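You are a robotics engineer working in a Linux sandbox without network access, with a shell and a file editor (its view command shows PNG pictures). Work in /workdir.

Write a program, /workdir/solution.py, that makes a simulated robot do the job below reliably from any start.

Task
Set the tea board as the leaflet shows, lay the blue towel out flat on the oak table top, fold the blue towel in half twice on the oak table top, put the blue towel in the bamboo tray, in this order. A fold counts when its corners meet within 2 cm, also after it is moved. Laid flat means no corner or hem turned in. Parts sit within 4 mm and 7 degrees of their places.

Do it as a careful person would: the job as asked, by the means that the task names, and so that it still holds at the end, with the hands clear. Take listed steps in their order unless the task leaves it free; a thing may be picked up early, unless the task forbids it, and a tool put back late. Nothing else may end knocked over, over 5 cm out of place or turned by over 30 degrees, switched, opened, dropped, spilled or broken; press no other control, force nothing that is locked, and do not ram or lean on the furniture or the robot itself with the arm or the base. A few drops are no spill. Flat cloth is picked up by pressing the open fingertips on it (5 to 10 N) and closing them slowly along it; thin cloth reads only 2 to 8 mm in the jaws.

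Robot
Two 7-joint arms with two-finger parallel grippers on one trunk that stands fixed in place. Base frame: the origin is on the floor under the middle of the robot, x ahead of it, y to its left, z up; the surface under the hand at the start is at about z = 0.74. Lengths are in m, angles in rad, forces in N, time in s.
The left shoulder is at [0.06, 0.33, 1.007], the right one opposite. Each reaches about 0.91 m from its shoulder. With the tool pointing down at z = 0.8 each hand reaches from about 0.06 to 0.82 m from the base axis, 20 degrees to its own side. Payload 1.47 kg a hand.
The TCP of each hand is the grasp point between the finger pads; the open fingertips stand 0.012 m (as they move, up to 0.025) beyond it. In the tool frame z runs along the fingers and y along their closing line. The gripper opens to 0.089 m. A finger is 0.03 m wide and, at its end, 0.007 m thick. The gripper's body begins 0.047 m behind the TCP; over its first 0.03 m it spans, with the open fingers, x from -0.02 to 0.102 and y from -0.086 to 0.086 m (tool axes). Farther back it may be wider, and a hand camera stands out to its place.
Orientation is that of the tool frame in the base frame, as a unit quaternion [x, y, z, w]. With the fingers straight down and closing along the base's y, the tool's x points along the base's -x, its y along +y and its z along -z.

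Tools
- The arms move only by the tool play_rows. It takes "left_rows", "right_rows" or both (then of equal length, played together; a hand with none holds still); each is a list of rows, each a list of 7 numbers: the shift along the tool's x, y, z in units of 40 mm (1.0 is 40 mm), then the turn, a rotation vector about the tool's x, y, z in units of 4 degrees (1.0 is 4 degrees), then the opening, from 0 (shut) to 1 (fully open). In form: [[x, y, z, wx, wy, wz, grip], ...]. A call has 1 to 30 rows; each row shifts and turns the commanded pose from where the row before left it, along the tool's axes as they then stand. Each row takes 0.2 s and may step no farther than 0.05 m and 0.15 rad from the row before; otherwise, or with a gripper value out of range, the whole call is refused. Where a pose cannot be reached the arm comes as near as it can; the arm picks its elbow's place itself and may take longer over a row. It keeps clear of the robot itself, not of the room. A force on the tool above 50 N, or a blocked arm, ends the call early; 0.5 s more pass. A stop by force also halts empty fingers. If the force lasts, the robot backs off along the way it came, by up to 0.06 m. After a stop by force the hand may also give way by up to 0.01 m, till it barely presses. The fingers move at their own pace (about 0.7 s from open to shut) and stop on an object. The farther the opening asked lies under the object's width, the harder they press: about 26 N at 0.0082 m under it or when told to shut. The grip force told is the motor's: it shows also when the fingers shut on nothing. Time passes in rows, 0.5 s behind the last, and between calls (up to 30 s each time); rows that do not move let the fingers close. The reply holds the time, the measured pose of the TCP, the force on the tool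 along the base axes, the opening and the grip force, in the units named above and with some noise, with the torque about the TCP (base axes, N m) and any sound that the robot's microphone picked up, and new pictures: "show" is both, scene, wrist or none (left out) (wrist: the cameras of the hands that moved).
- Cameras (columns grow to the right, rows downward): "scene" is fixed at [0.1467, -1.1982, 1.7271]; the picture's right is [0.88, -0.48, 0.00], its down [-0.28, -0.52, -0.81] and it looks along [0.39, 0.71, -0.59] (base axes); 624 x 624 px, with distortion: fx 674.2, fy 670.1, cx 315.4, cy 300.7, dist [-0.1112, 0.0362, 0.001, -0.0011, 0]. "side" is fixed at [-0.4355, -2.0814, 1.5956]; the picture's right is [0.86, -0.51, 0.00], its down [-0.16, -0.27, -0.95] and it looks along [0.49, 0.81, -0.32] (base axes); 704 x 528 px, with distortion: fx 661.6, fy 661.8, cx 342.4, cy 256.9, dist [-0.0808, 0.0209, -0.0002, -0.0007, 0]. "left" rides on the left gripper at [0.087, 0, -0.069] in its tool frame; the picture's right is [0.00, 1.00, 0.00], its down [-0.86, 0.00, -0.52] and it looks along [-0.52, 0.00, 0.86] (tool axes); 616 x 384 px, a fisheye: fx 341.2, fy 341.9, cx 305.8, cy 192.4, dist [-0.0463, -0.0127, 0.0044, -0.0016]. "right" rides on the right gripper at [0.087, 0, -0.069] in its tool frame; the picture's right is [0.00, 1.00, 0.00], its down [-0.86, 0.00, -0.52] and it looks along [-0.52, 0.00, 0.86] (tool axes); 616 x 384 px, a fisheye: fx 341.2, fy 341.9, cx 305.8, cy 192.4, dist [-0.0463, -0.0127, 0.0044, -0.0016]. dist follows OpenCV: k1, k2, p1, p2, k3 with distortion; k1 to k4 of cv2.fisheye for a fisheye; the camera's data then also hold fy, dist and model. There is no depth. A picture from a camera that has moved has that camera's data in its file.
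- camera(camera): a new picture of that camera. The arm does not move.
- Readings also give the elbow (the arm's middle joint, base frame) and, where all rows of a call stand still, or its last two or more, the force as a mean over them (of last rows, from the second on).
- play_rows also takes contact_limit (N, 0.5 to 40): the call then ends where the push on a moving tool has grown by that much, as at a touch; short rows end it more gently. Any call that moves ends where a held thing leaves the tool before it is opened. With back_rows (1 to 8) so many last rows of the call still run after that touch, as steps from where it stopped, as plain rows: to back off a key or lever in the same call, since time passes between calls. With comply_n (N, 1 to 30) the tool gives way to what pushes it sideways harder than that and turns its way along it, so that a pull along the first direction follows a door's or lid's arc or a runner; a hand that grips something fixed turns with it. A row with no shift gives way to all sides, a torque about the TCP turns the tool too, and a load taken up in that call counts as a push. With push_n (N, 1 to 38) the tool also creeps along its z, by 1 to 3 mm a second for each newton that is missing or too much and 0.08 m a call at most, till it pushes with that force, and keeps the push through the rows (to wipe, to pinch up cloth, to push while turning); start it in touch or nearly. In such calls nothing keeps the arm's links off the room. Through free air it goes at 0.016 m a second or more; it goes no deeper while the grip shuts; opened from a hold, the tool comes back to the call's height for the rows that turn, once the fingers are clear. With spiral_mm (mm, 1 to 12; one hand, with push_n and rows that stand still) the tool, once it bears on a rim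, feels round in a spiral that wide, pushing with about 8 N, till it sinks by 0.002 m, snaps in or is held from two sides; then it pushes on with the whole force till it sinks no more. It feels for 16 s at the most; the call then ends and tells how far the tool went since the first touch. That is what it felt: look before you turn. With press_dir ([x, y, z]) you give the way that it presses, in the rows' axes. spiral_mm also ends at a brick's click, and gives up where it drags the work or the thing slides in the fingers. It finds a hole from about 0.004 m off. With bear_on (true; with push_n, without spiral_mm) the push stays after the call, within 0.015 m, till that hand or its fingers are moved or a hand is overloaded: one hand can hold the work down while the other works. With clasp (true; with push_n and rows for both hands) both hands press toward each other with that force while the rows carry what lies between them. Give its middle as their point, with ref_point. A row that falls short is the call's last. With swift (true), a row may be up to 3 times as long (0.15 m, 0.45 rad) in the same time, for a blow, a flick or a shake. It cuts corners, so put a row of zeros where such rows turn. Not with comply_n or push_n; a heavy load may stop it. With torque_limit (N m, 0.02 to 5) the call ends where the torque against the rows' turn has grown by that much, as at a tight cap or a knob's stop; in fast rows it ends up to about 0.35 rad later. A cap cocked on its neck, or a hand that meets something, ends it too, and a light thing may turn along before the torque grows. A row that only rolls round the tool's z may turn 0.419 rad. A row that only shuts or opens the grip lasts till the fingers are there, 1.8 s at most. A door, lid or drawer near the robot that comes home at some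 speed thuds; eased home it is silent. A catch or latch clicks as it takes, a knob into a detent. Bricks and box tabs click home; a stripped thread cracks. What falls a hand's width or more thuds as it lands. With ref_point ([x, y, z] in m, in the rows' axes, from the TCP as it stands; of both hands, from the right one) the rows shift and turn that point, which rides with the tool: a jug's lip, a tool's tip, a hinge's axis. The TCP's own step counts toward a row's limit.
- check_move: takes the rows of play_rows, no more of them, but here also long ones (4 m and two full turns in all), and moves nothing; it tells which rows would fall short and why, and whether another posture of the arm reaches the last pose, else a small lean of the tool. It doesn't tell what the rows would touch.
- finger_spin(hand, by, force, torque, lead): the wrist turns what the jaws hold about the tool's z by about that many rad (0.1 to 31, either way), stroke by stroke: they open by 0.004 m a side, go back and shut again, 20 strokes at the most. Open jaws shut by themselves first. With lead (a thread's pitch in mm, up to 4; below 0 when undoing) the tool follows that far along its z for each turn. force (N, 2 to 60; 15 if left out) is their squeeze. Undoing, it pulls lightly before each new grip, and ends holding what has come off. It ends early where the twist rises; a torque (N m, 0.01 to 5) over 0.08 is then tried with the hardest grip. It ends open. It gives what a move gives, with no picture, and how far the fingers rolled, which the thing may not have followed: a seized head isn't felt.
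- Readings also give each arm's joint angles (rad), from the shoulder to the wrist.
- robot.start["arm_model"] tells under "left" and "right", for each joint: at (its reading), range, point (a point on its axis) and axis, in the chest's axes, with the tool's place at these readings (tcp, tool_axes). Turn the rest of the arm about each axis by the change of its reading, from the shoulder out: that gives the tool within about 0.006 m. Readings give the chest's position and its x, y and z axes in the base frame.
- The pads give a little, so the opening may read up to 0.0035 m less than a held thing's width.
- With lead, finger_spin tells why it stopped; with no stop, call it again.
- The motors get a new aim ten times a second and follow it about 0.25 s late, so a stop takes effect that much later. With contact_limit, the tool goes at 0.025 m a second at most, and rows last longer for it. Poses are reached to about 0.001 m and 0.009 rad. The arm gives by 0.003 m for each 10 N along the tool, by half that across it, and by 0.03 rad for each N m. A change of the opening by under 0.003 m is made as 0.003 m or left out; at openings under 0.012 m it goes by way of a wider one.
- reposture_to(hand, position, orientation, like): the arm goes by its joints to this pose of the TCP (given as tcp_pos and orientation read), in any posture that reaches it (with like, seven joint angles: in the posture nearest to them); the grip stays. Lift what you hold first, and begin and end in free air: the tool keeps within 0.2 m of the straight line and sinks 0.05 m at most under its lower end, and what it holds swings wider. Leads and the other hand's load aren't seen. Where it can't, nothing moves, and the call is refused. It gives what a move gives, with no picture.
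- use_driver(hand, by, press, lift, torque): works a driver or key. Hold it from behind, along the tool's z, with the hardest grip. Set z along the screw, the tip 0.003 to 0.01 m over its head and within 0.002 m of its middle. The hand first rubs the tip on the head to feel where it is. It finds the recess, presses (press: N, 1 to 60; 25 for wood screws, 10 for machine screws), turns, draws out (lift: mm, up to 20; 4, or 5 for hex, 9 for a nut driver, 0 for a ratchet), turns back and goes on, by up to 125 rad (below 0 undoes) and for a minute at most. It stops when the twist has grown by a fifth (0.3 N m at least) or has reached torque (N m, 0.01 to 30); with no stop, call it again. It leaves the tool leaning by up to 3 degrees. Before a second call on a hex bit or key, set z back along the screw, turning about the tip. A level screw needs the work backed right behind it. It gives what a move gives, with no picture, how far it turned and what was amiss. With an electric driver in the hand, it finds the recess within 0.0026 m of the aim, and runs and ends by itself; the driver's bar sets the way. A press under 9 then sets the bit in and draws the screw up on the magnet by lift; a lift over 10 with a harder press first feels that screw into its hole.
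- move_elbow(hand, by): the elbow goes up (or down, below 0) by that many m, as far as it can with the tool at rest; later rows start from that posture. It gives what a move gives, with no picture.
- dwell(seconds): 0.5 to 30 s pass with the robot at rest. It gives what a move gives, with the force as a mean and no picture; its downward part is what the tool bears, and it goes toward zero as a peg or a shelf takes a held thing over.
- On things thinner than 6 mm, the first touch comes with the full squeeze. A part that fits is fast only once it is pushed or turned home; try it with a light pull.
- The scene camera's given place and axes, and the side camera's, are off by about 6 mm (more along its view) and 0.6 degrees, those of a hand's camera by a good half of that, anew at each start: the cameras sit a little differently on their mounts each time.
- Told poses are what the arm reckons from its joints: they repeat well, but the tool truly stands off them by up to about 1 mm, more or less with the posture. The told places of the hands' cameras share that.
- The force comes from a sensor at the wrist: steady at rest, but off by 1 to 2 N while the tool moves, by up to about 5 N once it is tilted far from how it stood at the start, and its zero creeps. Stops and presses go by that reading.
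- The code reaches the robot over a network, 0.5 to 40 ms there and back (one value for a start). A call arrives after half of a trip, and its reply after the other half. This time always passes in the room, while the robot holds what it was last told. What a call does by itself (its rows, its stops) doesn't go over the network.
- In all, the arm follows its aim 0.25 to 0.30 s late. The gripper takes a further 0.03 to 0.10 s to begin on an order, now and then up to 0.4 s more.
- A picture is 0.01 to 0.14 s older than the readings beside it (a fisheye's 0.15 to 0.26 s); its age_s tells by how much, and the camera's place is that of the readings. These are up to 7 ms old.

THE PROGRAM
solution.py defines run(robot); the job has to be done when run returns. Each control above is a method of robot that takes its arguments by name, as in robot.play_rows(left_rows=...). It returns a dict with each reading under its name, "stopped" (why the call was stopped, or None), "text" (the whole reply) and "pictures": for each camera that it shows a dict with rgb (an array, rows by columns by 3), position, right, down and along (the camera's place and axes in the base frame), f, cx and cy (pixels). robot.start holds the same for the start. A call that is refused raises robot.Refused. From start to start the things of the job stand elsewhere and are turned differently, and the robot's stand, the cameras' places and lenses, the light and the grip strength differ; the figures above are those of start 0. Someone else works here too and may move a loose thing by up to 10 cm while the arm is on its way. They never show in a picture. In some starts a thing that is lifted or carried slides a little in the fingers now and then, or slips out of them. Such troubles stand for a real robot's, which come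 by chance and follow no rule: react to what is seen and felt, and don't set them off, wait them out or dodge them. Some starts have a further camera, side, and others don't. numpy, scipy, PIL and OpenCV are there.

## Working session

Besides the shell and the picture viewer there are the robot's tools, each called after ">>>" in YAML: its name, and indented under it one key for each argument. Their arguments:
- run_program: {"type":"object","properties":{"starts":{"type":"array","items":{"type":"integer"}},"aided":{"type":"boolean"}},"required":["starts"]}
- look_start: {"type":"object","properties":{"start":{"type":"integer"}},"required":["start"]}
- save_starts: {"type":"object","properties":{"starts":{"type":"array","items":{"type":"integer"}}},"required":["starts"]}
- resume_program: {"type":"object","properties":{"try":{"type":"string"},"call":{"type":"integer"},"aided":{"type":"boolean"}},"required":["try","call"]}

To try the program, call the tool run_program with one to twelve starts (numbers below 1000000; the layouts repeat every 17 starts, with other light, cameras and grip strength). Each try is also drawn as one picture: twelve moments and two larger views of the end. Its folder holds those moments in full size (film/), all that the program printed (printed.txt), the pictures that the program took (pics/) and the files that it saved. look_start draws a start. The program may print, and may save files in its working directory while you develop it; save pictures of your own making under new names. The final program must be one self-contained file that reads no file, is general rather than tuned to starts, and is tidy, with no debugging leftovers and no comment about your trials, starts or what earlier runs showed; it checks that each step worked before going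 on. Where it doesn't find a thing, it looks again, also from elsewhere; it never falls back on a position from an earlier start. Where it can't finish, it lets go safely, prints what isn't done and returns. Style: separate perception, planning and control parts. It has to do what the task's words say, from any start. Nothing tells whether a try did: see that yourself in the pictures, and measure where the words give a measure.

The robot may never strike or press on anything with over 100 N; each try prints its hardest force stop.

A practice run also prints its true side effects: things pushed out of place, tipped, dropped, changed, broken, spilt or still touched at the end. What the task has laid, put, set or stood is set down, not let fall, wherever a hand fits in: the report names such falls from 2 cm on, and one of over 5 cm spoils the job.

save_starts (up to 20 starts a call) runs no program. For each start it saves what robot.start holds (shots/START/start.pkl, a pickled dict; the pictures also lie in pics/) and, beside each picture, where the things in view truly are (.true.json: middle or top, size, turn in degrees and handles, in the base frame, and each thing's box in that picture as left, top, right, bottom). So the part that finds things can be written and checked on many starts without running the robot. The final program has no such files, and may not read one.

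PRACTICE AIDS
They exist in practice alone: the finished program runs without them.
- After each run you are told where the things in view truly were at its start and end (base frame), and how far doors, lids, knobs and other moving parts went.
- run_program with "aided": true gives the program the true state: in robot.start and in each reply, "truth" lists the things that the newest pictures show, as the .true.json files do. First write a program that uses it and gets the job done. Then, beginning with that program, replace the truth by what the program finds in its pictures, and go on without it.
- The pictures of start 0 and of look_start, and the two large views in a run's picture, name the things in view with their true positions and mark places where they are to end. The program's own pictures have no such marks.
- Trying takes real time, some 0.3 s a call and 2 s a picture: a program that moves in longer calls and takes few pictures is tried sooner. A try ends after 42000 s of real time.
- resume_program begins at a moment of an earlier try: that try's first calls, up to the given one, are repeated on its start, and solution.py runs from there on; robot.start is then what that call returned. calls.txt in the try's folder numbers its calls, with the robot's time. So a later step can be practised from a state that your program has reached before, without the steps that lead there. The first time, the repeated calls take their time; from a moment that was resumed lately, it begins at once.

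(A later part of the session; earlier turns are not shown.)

View /tmp/m0.png

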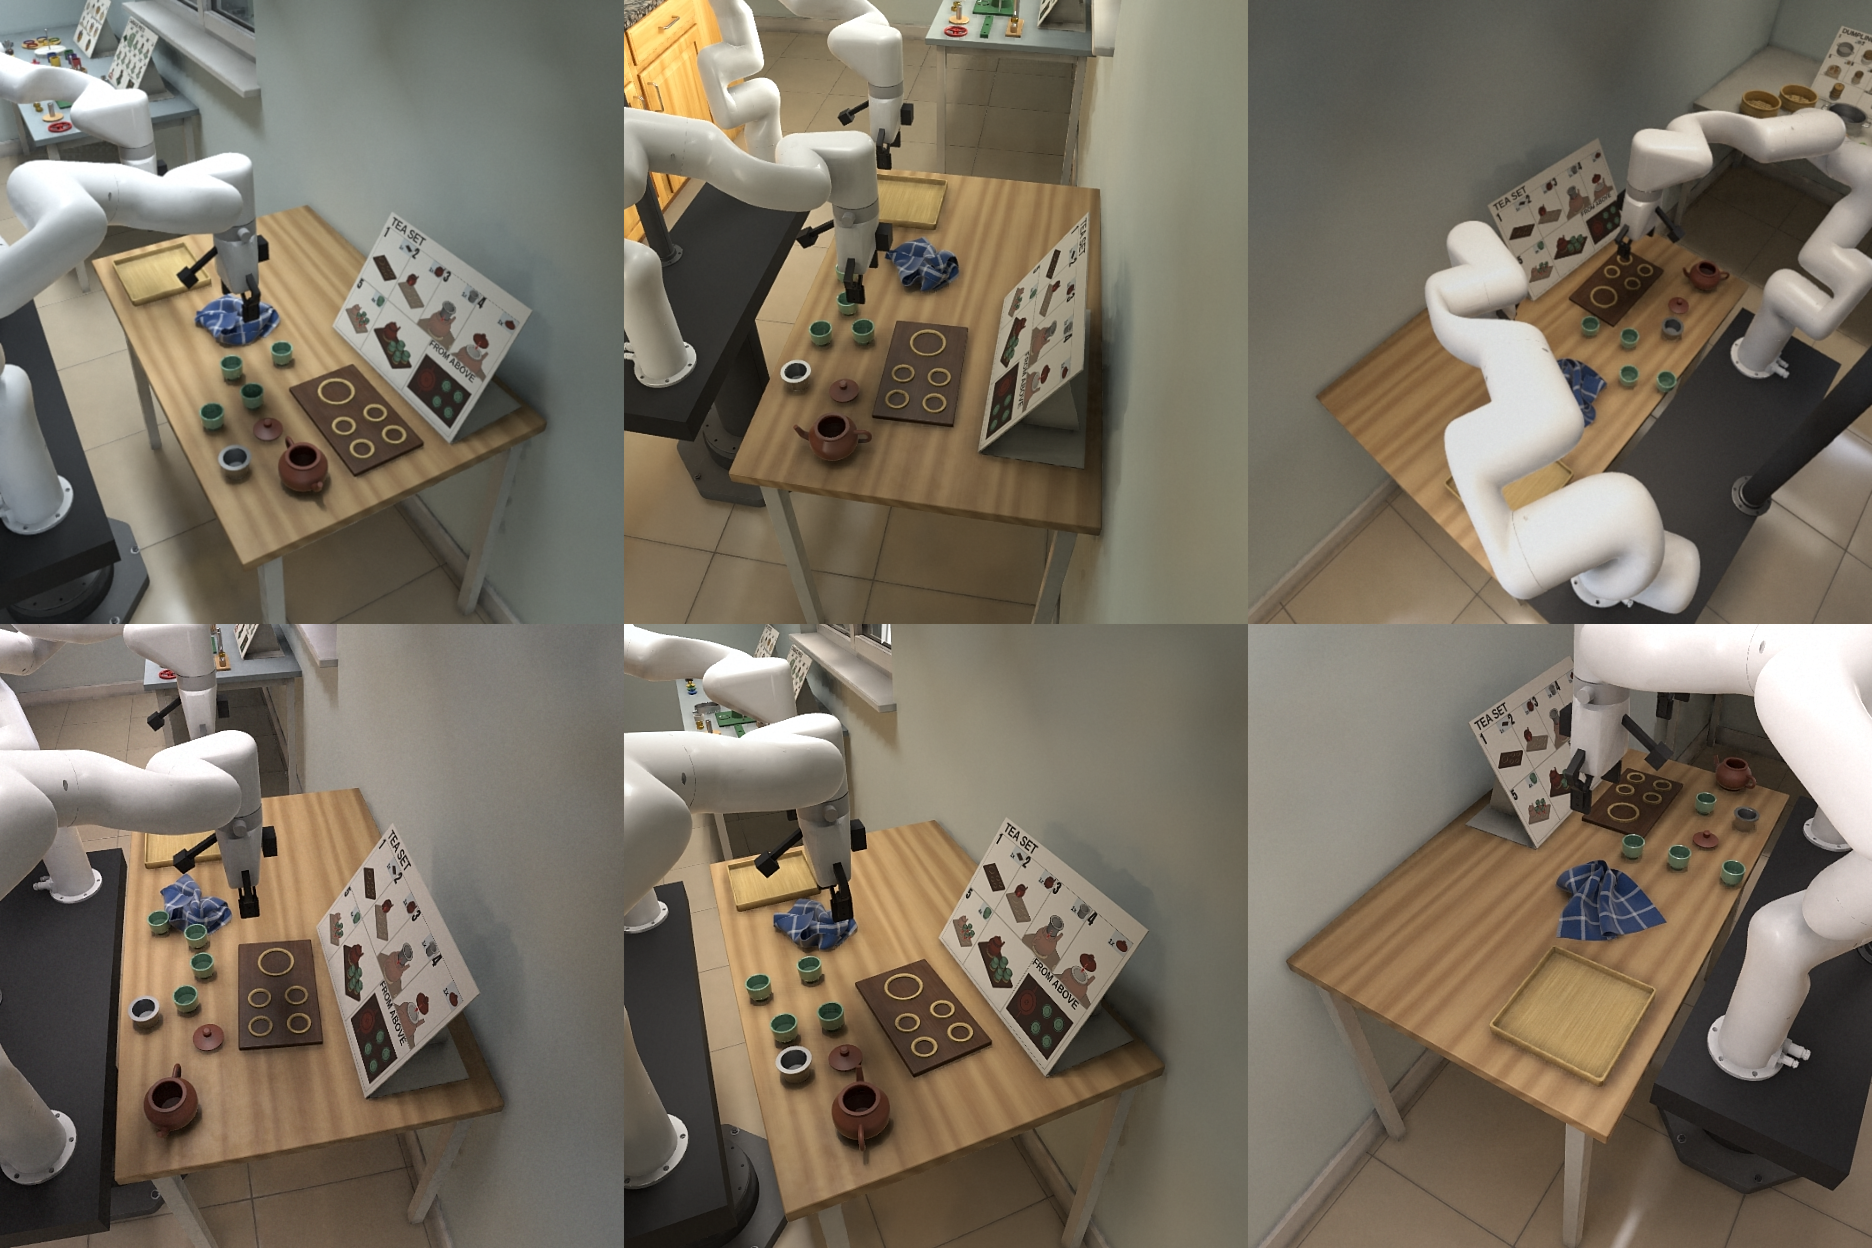

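View /tmp/m1.png

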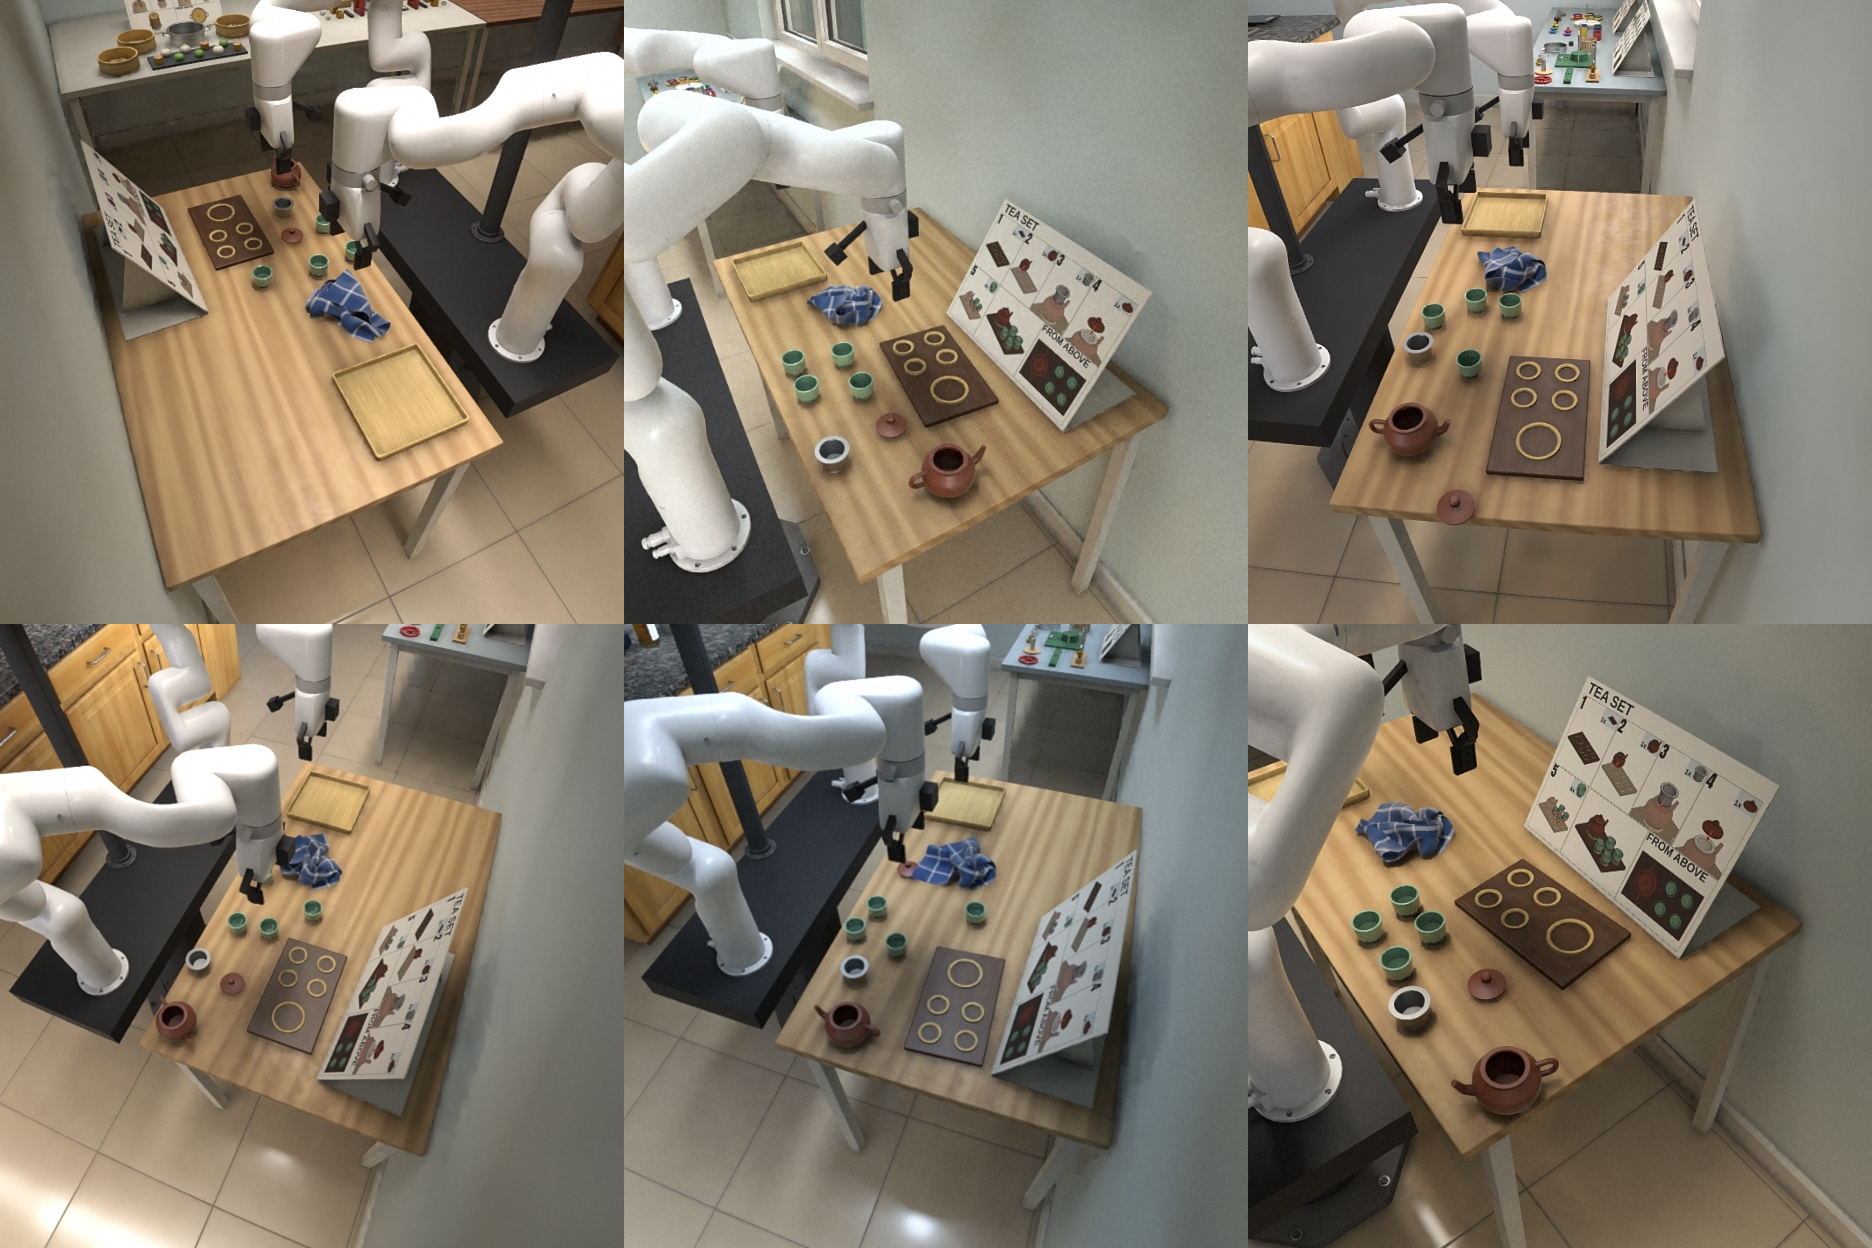

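View /tmp/m2.png

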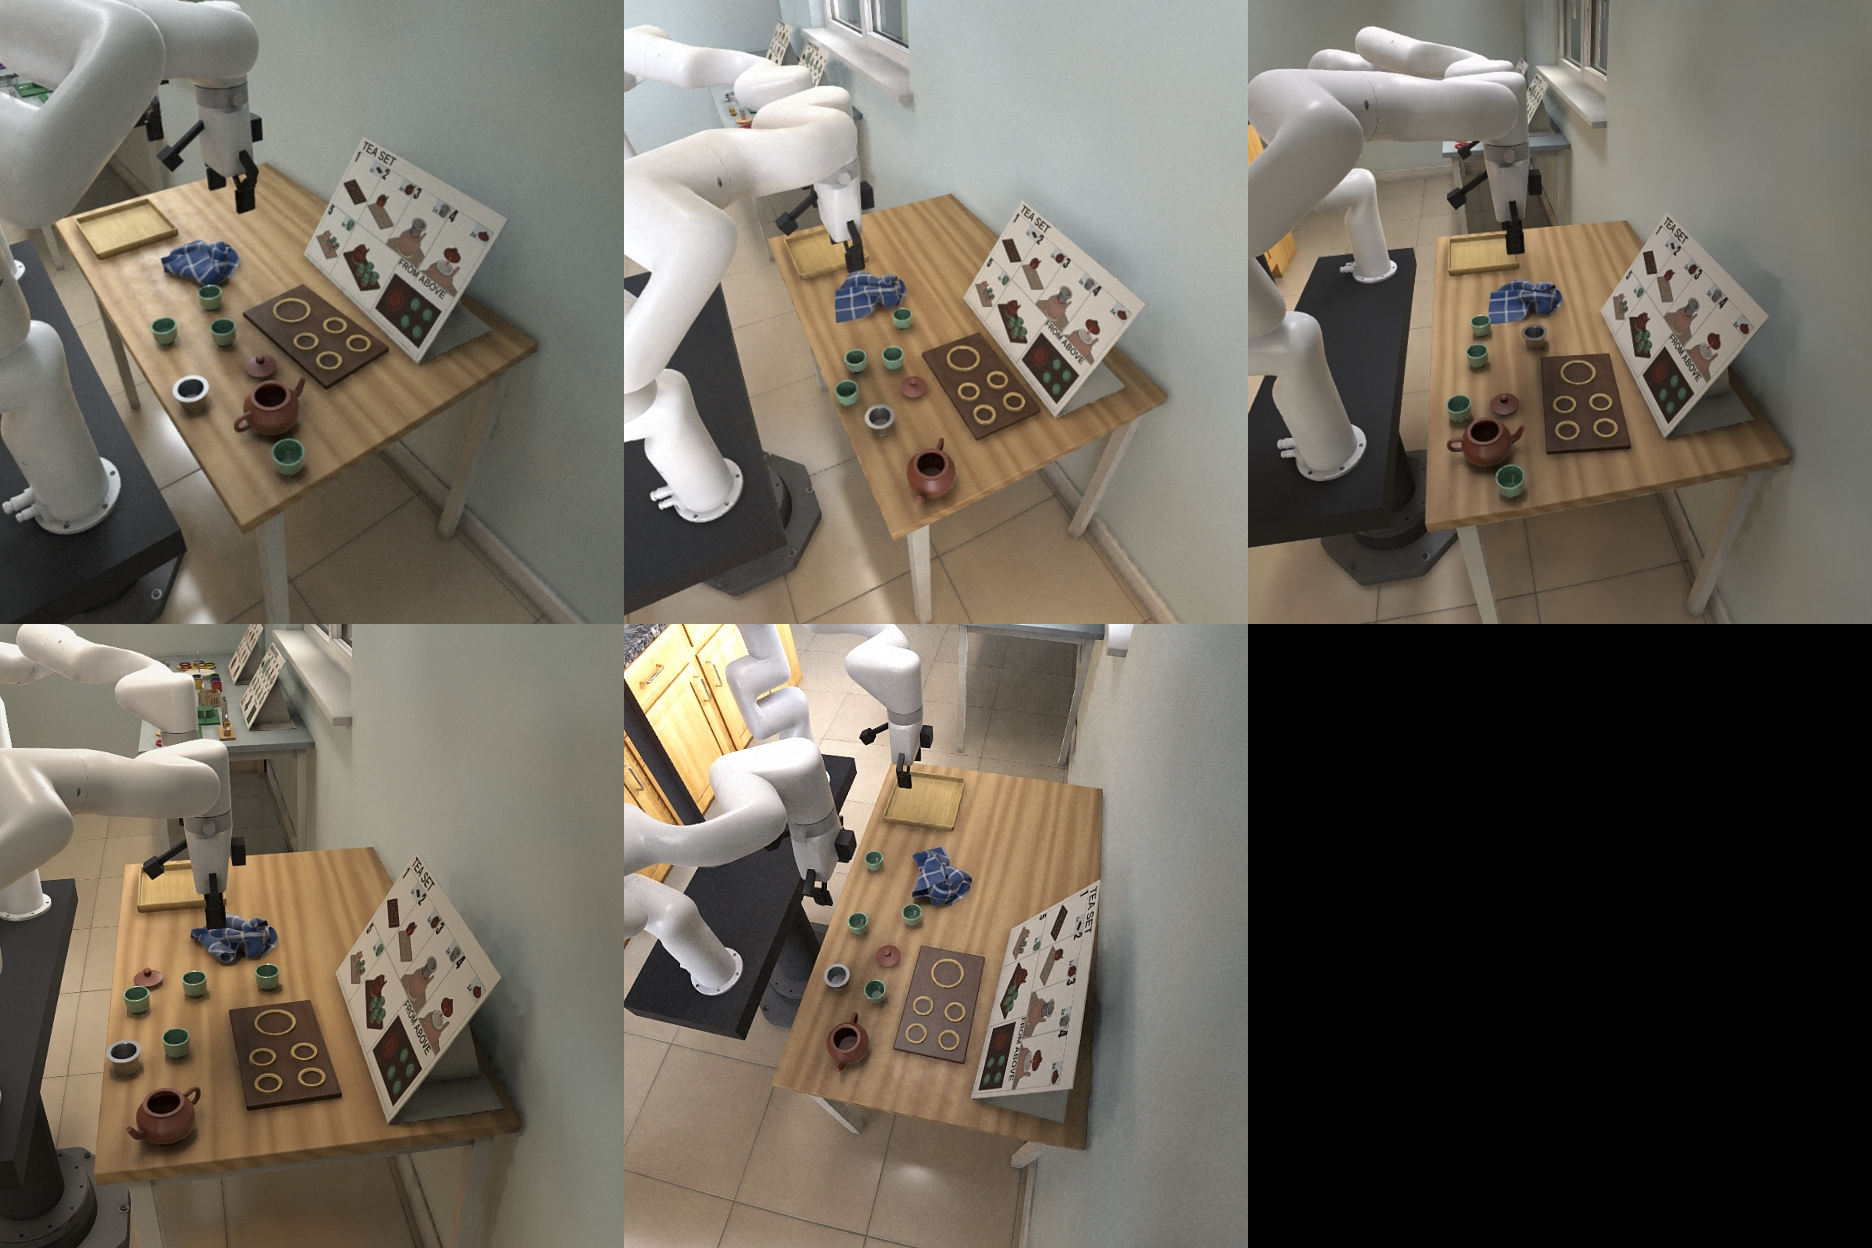

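```bash
mkdir -p /workdir/dev && cd /workdir && cat > dev/base0.py <<'EOF'
import math, time, pickle, os
import numpy as np, cv2
from scipy.spatial.transform import Rotation as Rot

def down(yaw=0.0, pitch=0.0):
    """Tool pointing down; yaw about base z; pitch>0 swings the fingers back (camera looks more straight down)."""
    R0 = np.diag([-1., 1., -1.])
    return Rot.from_euler('z', yaw).as_matrix() @ Rot.from_euler('y', pitch).as_matrix() @ R0

class Bot:
    def __init__(s, robot):
        s.r = robot; s.last = robot.start
        s.grip = {'left': 1.0, 'right': 1.0}
    def pose(s, h):
        return np.array(s.last[h + '_tcp_pos']), Rot.from_quat(s.last[h + '_orientation']).as_matrix()
    def rows(s, h, p, R, grip=None, step=0.04, n=None):
        p0, R0 = s.pose(h)
        g = s.grip[h] if grip is None else grip
        rv = Rot.from_matrix(R0.T @ R).as_rotvec()
        n = n or max(1, int(math.ceil(max(np.linalg.norm(p - p0) / step, np.linalg.norm(rv) / 0.14))))
        out = []
        for i in range(n):
            Ri = R0 @ Rot.from_rotvec(rv * i / n).as_matrix()
            out.append([*(Ri.T @ (p - p0) / n / 0.04), *(rv / n / math.radians(4)), g])
        s.grip[h] = g
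        return [[float(v) for v in r] for r in out]
    def go(s, h, p, R, grip=None, step=0.04, **kw):
        rows = s.rows(h, np.array(p, float), R, grip, step)
        for i in range(0, len(rows), 30):
            s.last = s.r.play_rows(**{h + '_rows': rows[i:i + 30]}, **kw)
        return s.last
EOF
cat dev/base0.py > solution.py; cat >> solution.py <<'EOF'
def run(robot):
    b = Bot(robot)
    print(os.getcwd(), os.listdir('.'))
    print([m for m in dir(robot) if not m.startswith('_')])
    t=time.time()
    r = b.go('right', [0.62, -0.343, 1.06], down(0, -0.35)); print(r['text'], time.time()-t)
    r = robot.camera(camera='right'); print(r['text'], r.keys(), time.time()-t)
    print(r.get('truth'))
    for y in (-0.24, -0.44):
      for (x,z) in ((0.74,1.04),(0.70,0.92)):
        r = b.go('right', [x, y, z], down(0, -0.35)); print(r['text'])
        r = robot.camera(camera='right')
    r = b.go('right', [0.5, -0.3, 1.0], down(0, 0.54)); print(r['text'])
    r = robot.camera(camera='right')
    r = robot.check_move(right_rows=[[0,0,0,0,0,20,1],[0,0,0,0,0,20,1],[-20,0,0,0,0,0,1]]); print(r)
EOF
```

```text
(no output)
```

>>> run_program:
  starts: [0]
  aided: true

```text
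start 0: the program ran to its end; ended at 11 s after 13 calls; force stops 0; side effects: none; picture: runs/002_start0/film.png
truly, at the start (base frame, m): tea board middle [0.66, -0.407, 0.748], turned -89.0 degrees; clay teapot middle [0.502, -0.495, 0.772], turned 179.0 degrees; tea infuser middle [0.403, -0.421, 0.759], turned -100.0 degrees; teapot lid middle [0.495, -0.362, 0.756], turned -91.0 degrees; tea cup middle [0.496, -0.182, 0.76], turned 107.0 degrees; tea cup middle [0.408, -0.296, 0.76], turned 3.0 degrees; tea cup middle [0.609, -0.19, 0.76], turned 135.0 degrees; tea cup middle [0.499, -0.28, 0.76], turned -60.0 degrees; blue towel middle [0.584, -0.027, 0.759], its own corners [[0.627, 0.016, 0.748], [0.61, -0.097, 0.741], [0.575, -0.031, 0.787], [0.605, 0.104, 0.741]], 29% lying open; oak table top top [0.665, -0.09, 0.74], turned -90.0 degrees; cloth tray top [0.48, 0.26, 0.745], turned -90.0 degrees; bamboo tray middle [0.48, 0.26, 0.751], turned -90.0 degrees; tea set leaflet middle [0.87, -0.343, 0.873], turned -87.0 degrees
truly, at the end (base frame, m): tea board middle [0.66, -0.407, 0.748], turned -89.0 degrees; clay teapot middle [0.502, -0.495, 0.772], turned 179.0 degrees; tea infuser middle [0.403, -0.421, 0.759], turned -100.0 degrees; teapot lid middle [0.495, -0.362, 0.756], turned -91.0 degrees; tea cup middle [0.496, -0.182, 0.76], turned 107.0 degrees; tea cup middle [0.408, -0.296, 0.76], turned 3.0 degrees; tea cup middle [0.609, -0.19, 0.76], turned 135.0 degrees; tea cup middle [0.499, -0.28, 0.76], turned -60.0 degrees; blue towel middle [0.584, -0.027, 0.759], its own corners [[0.627, 0.016, 0.748], [0.61, -0.097, 0.741], [0.575, -0.031, 0.787], [0.605, 0.104, 0.741]], 29% lying open; oak table top top [0.665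, -0.09, 0.74], turned -90.0 degrees; cloth tray top [0.48, 0.26, 0.745], turned -90.0 degrees; bamboo tray middle [0.48, 0.26, 0.751], turned -90.0 degrees; tea set leaflet middle [0.87, -0.343, 0.873], turned -87.0 degrees
right_tcp_pos: [0.5002, -0.2988, 1.0016]
right_orientation: [0.001, 0.964, 0.003, -0.266]
right_force: [-0.3, 0.4, 0.5]
right_moment: [-0.03, -0.05, 0.02]
right_opening: 0.0889
right_finger_force: 0.0
right_joint angles: [2.389, -0.609, -2.016, 1.454, -0.339, 1.92, -2.737]
right_elbow: [0.228, -0.423, 1.2348]
right joints allow a turn about the tool's z of: [6.109, -0.873]
chest position: [0.0002, 0.0001, 1.007]
chest axes: [[1.0, 0.0001, -0.0001], [-0.0001, 1.0, 0.0], [0.0001, 0.0, 1.0]]
{'stopped': None, 'text': 'every row is in reach', 'every row is in reach': '', 'truth': [{'name': 'tea board', 'centre': [0.66, -0.407, 0.748], 'size': [0.26, 0.156, 0.017], 'yaw': -89.0, 'tilt': 0, 'foot_top_z': [0.74, 0.757]}, {'name': 'clay teapot', 'centre': [0.502, -0.495, 0.772], 'size': [0.086, 0.142, 0.064], 'yaw': 179.0, 'tilt': 0, 'foot_top_z': [0.74, 0.804]}, {'name': 'tea infuser', 'centre': [0.403, -0.421, 0.759], 'size': [0.059, 0.059, 0.038], 'yaw': -100.0, 'tilt': 0, 'foot_top_z': [0.74, 0.778]}, {'name': 'teapot lid', 'centre': [0.495, -0.362, 0.756], 'size': [0.058, 0.058, 0.032], 'yaw': -91.0, 'tilt': 0, 'foot_top_z': [0.74, 0.772]}, {'name': 'tea cup', 'centre': [0.496, -0.182, 0.76], 'size': [0.048, 0.048, 0.041], 'yaw': 107.0, 'tilt': 0, 'foot_top_z': [0.74, 0.781]}, {'name': 'tea cup', 'centre': [0.408, -0.296, 0.76], 'size': [0.048, 0.048, 0.041], 'yaw': 3.0, 'tilt': 0, 'foot_top_z': [0.74, 0.781]}, {'name': 'tea cup', 'centre': [0.609, -0.19, 0.76], 'size': [0.048, 0.048, 0.041], 'yaw': 135.0, 'tilt': 0, 'foot_top_z': [0.74, 0.781]}, {'name':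 'tea cup', 'centre': [0.499, -0.28, 0.76], 'size': [0.048, 0.048, 0.041], 'yaw': -60.0, 'tilt': 0, 'foot_top_z': [0.74, 0.781]}, {'name': 'blue towel', 'centre': [0.584, -0.027, 0.759], 'corners': [[0.489, 0.03, 0.752], [0.52, -0.092, 0.778], [0.669, -0.056, 0.745], [0.605, 0.104, 0.741]], 'top_z': 0.8, 'own_corners': [[0.627, 0.016, 0.748], [0.61, -0.097, 0.741], [0.575, -0.031, 0.787], [0.605, 0.104, 0.741]], 'lies_open': 0.29}, {'name': 'oak table top', 'top': [0.665, -0.09, 0.74], 'size': [1.01, 0.64], 'yaw': -90.0}, {'name': 'cloth tray', 'top': [0.48, 0.26, 0.745], 'size': [0.195, 0.195], 'yaw': -90.0}, {'name': 'bamboo tray', 'centre': [0.48, 0.26, 0.751], 'size': [0.205, 0.205, 0.022], 'yaw': -90.0, 'tilt': 0, 'foot_top_z': [0.74, 0.762]}, {'name': 'tea set leaflet', 'centre': [0.87, -0.343, 0.873], 'size': [0.42, 0.193, 0.265], 'yaw': -87.0, 'tilt': 0, 'foot_top_z': [0.74, 1.005]}], 'pictures': {}}
```

```bash
cd /workdir; ls -R runs/002_start0; cat runs/002_start0/calls.txt; head -c 4500 runs/002_start0/printed.txt
```

```text
runs/002_start0:
calls.txt
film
film.png
pics
printed.txt
solution.py

runs/002_start0/film:
00_0s.png
01_0s.png
02_0s.png
03_7s.png
04_7s.png
05_7s.png
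06_7s.png
07_7s.png
08_7s.png
09_11s.png
10_11s.png
11_11s.png

runs/002_start0/pics:
000_left.json
000_left.png
000_right.json
000_right.png
000_scene.json
000_scene.png
000_side.json
000_side.png
002_right.json
002_right.png
004_right.json
004_right.png
006_right.json
006_right.png
009_right.json
009_right.png
011_right.json
011_right.png
013_right.json
013_right.png
1 1.6 s play_rows
2 1.6 s camera
3 2.9 s play_rows
4 2.9 s camera
5 4.2 s play_rows
6 4.2 s camera
7 6.7 s play_rows
8 6.7 s camera
9 8.8 s play_rows
10 8.8 s camera
11 10.8 s play_rows
12 10.8 s camera
13 10.9 s check_move
/workdir/runs/002_start0 ['.link', 'solution.py', 'printed.txt', 'pics']
['Refused', 'start']
time: 1.6
left_tcp_pos: [0.4424, 0.1358, 0.9906]
left_orientation: [-0.001, 1.0, 0.0, -0.001]
left_force: [-0.1, 0.0, -0.2]
left_moment: [0.01, -0.01, 0.0]
left_opening: 0.0889
left_finger_force: 0.1
left_joint angles: [0.698, -0.152, -0.216, 2.133, -0.035, 1.159, -2.641]
left_elbow: [0.072, 0.3351, 1.3039]
right_tcp_pos: [0.6198, -0.3433, 1.0604]
right_orientation: [0.001, 0.985, 0.001, 0.173]
right_force: [-0.3, 0.1, 0.4]
right_moment: [-0.01, -0.04, 0.01]
right_opening: 0.0889
right_finger_force: 0.1
right_joint angles: [1.653, -0.279, -1.545, 1.866, -0.368, 0.956, -2.916]
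right_elbow: [0.1188, -0.4051, 1.2889]
right joints allow a turn about the tool's z of: [6.109, -0.524]
chest position: [0.0, 0.0002, 1.007]
chest axes: [[1.0, 0.0, 0.0001], [0.0, 1.0, -0.0001], [-0.0001, 0.0001, 1.0]] 6.992114782333374
taken dict_keys(['stopped', 'text', 'taken', 'truth', 'pictures']) 8.877509117126465
[{'name': 'tea board', 'centre': [0.66, -0.407, 0.748], 'size': [0.26, 0.156, 0.017], 'yaw': -89.0, 'tilt': 0, 'foot_top_z': [0.74, 0.757]}, {'name': 'clay teapot', 'centre': [0.502, -0.495, 0.772], 'size': [0.086, 0.142, 0.064], 'yaw': 179.0, 'tilt': 0, 'foot_top_z': [0.74, 0.804]}, {'name': 'tea infuser', 'centre': [0.403, -0.421, 0.759], 'size': [0.059, 0.059, 0.038], 'yaw': -100.0, 'tilt': 0, 'foot_top_z': [0.74, 0.778]}, {'name': 'teapot lid', 'centre': [0.495, -0.362, 0.756], 'size': [0.058, 0.058, 0.032], 'yaw': -91.0, 'tilt': 0, 'foot_top_z': [0.74, 0.772]}, {'name': 'tea cup', 'centre': [0.496, -0.182, 0.76], 'size': [0.048, 0.048, 0.041], 'yaw': 107.0, 'tilt': 0, 'foot_top_z': [0.74, 0.781]}, {'name': 'tea cup', 'centre': [0.408, -0.296, 0.76], 'size': [0.048, 0.048, 0.041], 'yaw': 3.0, 'tilt': 0, 'foot_top_z': [0.74, 0.781]}, {'name': 'tea cup', 'centre': [0.609, -0.19, 0.76], 'size': [0.048, 0.048, 0.041], 'yaw': 135.0, 'tilt': 0, 'foot_top_z': [0.74, 0.781]}, {'name': 'tea cup', 'centre': [0.499, -0.28, 0.76], 'size': [0.048, 0.048, 0.041], 'yaw': -60.0, 'tilt': 0, 'foot_top_z': [0.74, 0.781]}, {'name': 'blue towel', 'centre': [0.584, -0.027, 0.759], 'corners': [[0.489, 0.03, 0.752], [0.52, -0.092, 0.778], [0.669, -0.056, 0.745], [0.605, 0.104, 0.741]], 'top_z': 0.8, 'own_corners': [[0.627, 0.016, 0.748], [0.61, -0.097, 0.741], [0.575, -0.031, 0.787], [0.605, 0.104, 0.741]], 'lies_open': 0.29}, {'name': 'oak table top', 'top': [0.665, -0.09,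 0.74], 'size': [1.01, 0.64], 'yaw': -90.0}, {'name': 'cloth tray', 'top': [0.48, 0.26, 0.745], 'size': [0.195, 0.195], 'yaw': -90.0}, {'name': 'bamboo tray', 'centre': [0.48, 0.26, 0.751], 'size': [0.205, 0.205, 0.022], 'yaw': -90.0, 'tilt': 0, 'foot_top_z': [0.74, 0.762]}, {'name': 'tea set leaflet', 'centre': [0.87, -0.343, 0.873], 'size': [0.42, 0.193, 0.265], 'yaw': -87.0, 'tilt': 0, 'foot_top_z': [0.74, 1.005]}]
time: 2.9
left_tcp_pos: [0.4425, 0.1356, 0.9906]
left_orientation: [-0.001, 1.0, 0.0, -0.001]
left_force: [0.2, 0.1, -0.1]
left_moment: [-0.02, 0.02, 0.0]
left_opening: 0.0889
left_finger_force: 0.0
left_joint angles: [0.698, -0.152, -0.216, 2.133, -0.035, 1.159, -2.641]
left_elbow: [0.072, 0.3351, 1.3039]
right_tcp_pos: [0.7404, -0.2422, 1.0398]
right_orientation: [0.002, 0.985, 0.0, 0.174]
right_force: [-0.5, -1.2, 0.5]
right_moment: [0.11, -0.08, 0.06]
right_opening: 0.0889
right_finger_force: 0.0
right_joint angles: [2.62, -0.703, -2.087, 1.274, -0.766, 1.178, -2.634]
right_elbow: [0.2641, -0.395, 1.2142]
right joints allow a turn about the tool's z of: [5.934, -0.524]
chest position: [0.0001, 0.0, 1.007]
chest axes: [[1.0, 0.0001, 0.0], [-0.0001, 1.0, 0.0001], [0.0, -0.0001, 1.0]]
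time: 4.2
left_tcp_pos: [0.4425, 0.1356, 0.9906]
left_orientation: [-0.001, 1.0, 0.0, -0.001]
left_force: [-0.2, 0.1, -0.1]
left_moment: [-0.02, -0.03, 0.0]
left_opening: 0.0889
left_finger_force: 0.1
left_joint angles: [0.698, -0.152, -0.216, 2.133, -0.035, 1.159, -2.641]
left_elbow: [0.072, 0.334, 1.3039]
right_tcp_pos: [0.6994, -0.2387, 0.9198]
right_orientation: [0.0, 0.984, -0.002, 0.176]
right_force: [-0.3, -0.1, 0.5]
right_moment: [0.01, -0.01, 0.01]
right_opening: 0.0889
right_finger_force: 0.2
right_joint angles: [2.477, -0.661, -2.124, 1.712, -0.864, 0.834, -2.466]
right_elbow: [0.246, -0.4188, 1.2209]
right joints allow a turn about the tool's z of: [5.76, -0.698]
chest position: [0.0001, 0.0001, 1.007]
chest axes: [[1.0, 0.0, 0.0], [0.0, 1.0, 0.0], [0.0, 0.0, 1.0]]
time: 6.7
left_t
```

View /workdir/runs/002_start0/film.png

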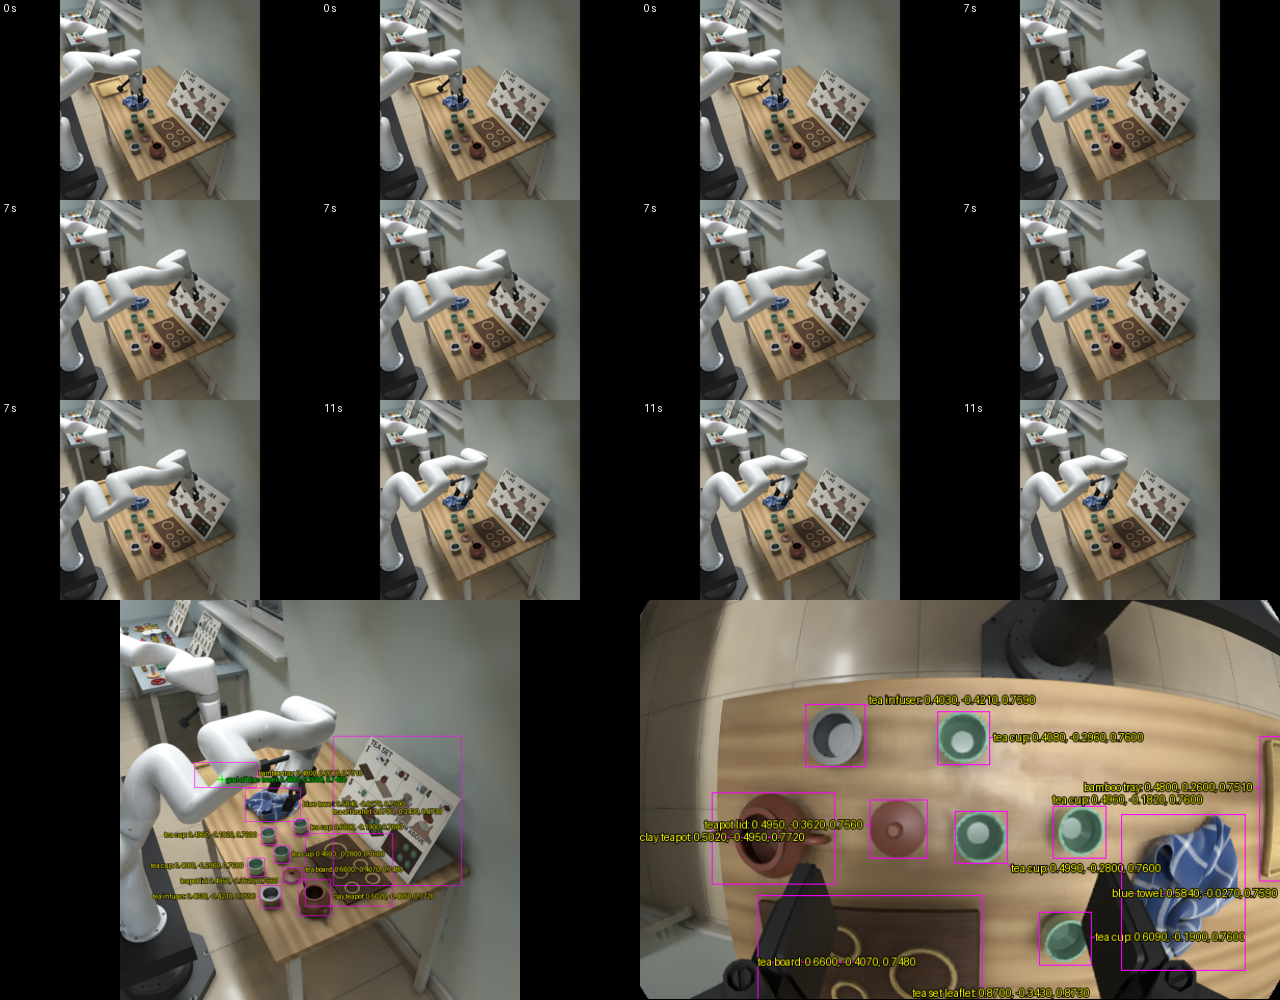

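```bash
cd /workdir; python3 -c "
import cv2,numpy as np
ims=[cv2.rotate(cv2.imread(f'runs/002_start0/pics/{n}_right.png'),cv2.ROTATE_180) for n in ['004','009','006','011']]
ims=[cv2.resize(i,None,fx=1.6,fy=1.6,interpolation=cv2.INTER_CUBIC) for i in ims]
cv2.imwrite('/tmp/a.png',np.vstack([np.hstack(ims[:2]),np.hstack(ims[2:])]))
"
```

```text
(no output)
```

View /tmp/a.png

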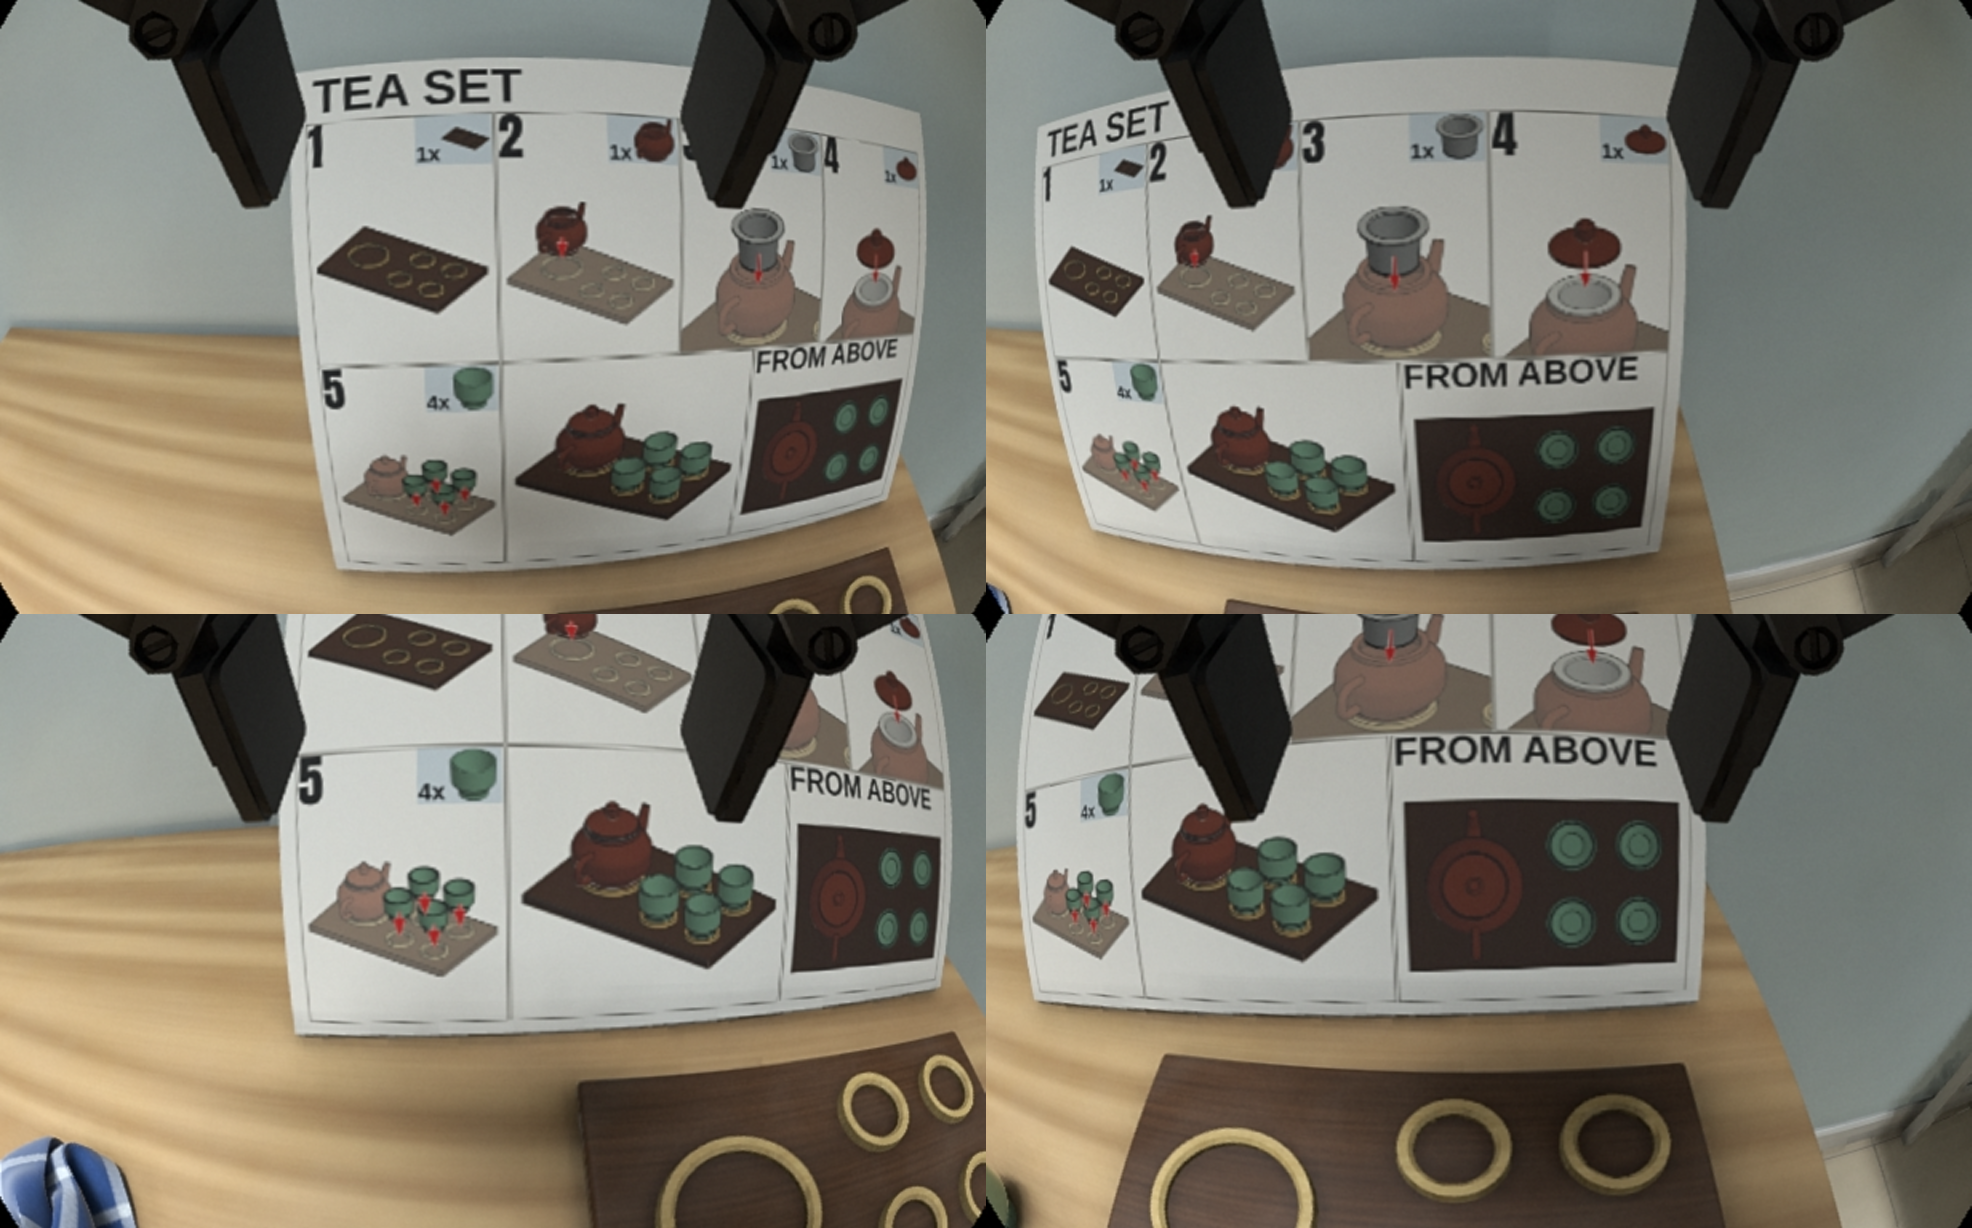

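```bash
cd /workdir && cat > dev/cam.py <<'EOF'
import numpy as np, cv2, json
class Cam:
    def __init__(s, d, rgb=None):
        s.rgb = d.get('rgb') if rgb is None else rgb
        s.c = np.array(d['position'], float)
        R = np.array([d['right'], d['down'], d['along']], float)
        u, _, vt = np.linalg.svd(R); s.R = u @ vt
        s.f = np.array([d['f'], d.get('fy', d['f'])]); s.pp = np.array([d['cx'], d['cy']])
        s.k = np.array(d.get('dist', [0]*5), float); s.fish = d.get('model') == 'fisheye'
    def project(s, P):
        q = (np.asarray(P, float) - s.c) @ s.R.T
        if s.fish:
            r = np.hypot(q[..., 0], q[..., 1]); t = np.arctan2(r, q[..., 2]); t2 = t*t; k = s.k
            td = t*(1+t2*(k[0]+t2*(k[1]+t2*(k[2]+t2*k[3]))))
            return q[..., :2]*(td/np.maximum(r, 1e-9))[..., None]*s.f + s.pp
        x, y = q[..., 0]/q[..., 2], q[..., 1]/q[..., 2]; r2 = x*x+y*y; k1, k2, p1, p2, k3 = s.k
        g = 1+r2*(k1+r2*(k2+r2*k3))
        return np.stack([x*g+2*p1*x*y+p2*(r2+2*x*x), y*g+p1*(r2+2*y*y)+2*p2*x*y], -1)*s.f+s.pp
    def sample(s, P):
        uv = s.project(P).astype(np.float32)
        return cv2.remap(s.rgb, uv[..., 0], uv[..., 1], cv2.INTER_CUBIC)
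def load(path):
    return Cam(json.load(open(path + '.json')), cv2.imread(path + '.png')[..., ::-1].copy())
EOF
python3 - <<'EOF'
import sys; sys.path.insert(0,'dev')
from cam import *
out=[]
for s in range(17):
    c=load(f'shots/{s}/pics/000_scene')
    L=None
    for n in ('scene','right','side','left'):
        try:
            for t in json.load(open(f'shots/{s}/pics/000_{n}.true.json'))['things']:
                if 'leaflet' in t['name']: L=t
        except FileNotFoundError: pass
    if L is None: continue
    a=np.radians(L['yaw']); u=np.array([np.cos(a),np.sin(a),0]); n=np.array([-np.sin(a),np.cos(a),0])
    b=np.array(L['centre'])-n*0.0965; b[2]=0.74
    v=n*0.14+np.array([0,0,0.265]); 
    U,V=np.meshgrid(np.linspace(-.22,.22,330),np.linspace(1.03,-.03,240))
    out.append(c.sample(b+U[...,None]*u+V[...,None]*v)[...,::-1])
while len(out)%6: out.append(np.zeros_like(out[0]))
cv2.imwrite('/tmp/a.png',np.vstack([np.hstack(out[i:i+6]) for i in range(0,len(out),6)]))
EOF
cat dev/base0.py > solution.py; cat >> solution.py <<'EOF'
def brief(r, h, tag=''):
    print(tag, 't=%.1f'%r['time'], r['stopped'], r[h+'_tcp_pos'], 'F', r[h+'_force'], 'op', r[h+'_opening'], 'ff', r[h+'_finger_force'], 'real %.1f'%(time.time()-T0))
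    extra=[l for l in r['text'].split('\n') if not l.startswith(('left','right','chest','time'))]
    if extra: print('    ', extra)
    for t in r.get('truth') or []:
        if 'towel' in t['name']: print('    ', t['own_corners'], t['lies_open'], t['top_z'])
T0=time.time()
def run(robot):
    b = Bot(robot)
    tw=[t for t in robot.start['truth'] if 'towel' in t['name']][0]
    c=np.array(tw['own_corners'][3]); m=np.array(tw['centre'])
    brief(b.go('left', [m[0]+0.02, m[1], 0.90], down(0, 0.5), show='wrist'),'left')
    d=(m-c)[:2]; d/=np.linalg.norm(d)
    p=c[:2]+d*0.025
    brief(b.go('left', [*p, 0.80], down(0, 0), grip=0.35, show='wrist'),'left')
    brief(b.go('left', [*p, 0.74], down(0, 0), step=0.005, contact_limit=4, show='wrist'),'left','touch')
    b.last=robot.play_rows(left_rows=[[0,0,0,0,0,0,0.35]]*3+[[0,0,0,0,0,0,g] for g in np.linspace(0.32,0,9).tolist()]+[[0,0,0,0,0,0,0]]*2, push_n=7, show='wrist'); brief(b.last,'left','pinch')
    b.grip['left']=0
    brief(b.go('left', [*p, 0.82], down(0, 0), step=0.02, show='both'),'left','lift')
    brief(b.go('left', [m[0], m[1]+0.03, 1.22], down(0, 0), step=0.03, show='both'),'left','lift')
    brief(b.go('right', [m[0]-0.05, m[1]-0.28, 1.0], down(math.pi/2, -1.0), show='both'),'right','look')
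    brief(robot.dwell(seconds=2),'left')
    robot.camera(camera='right'); robot.camera(camera='side')
EOF
```

```text
(no output)
```

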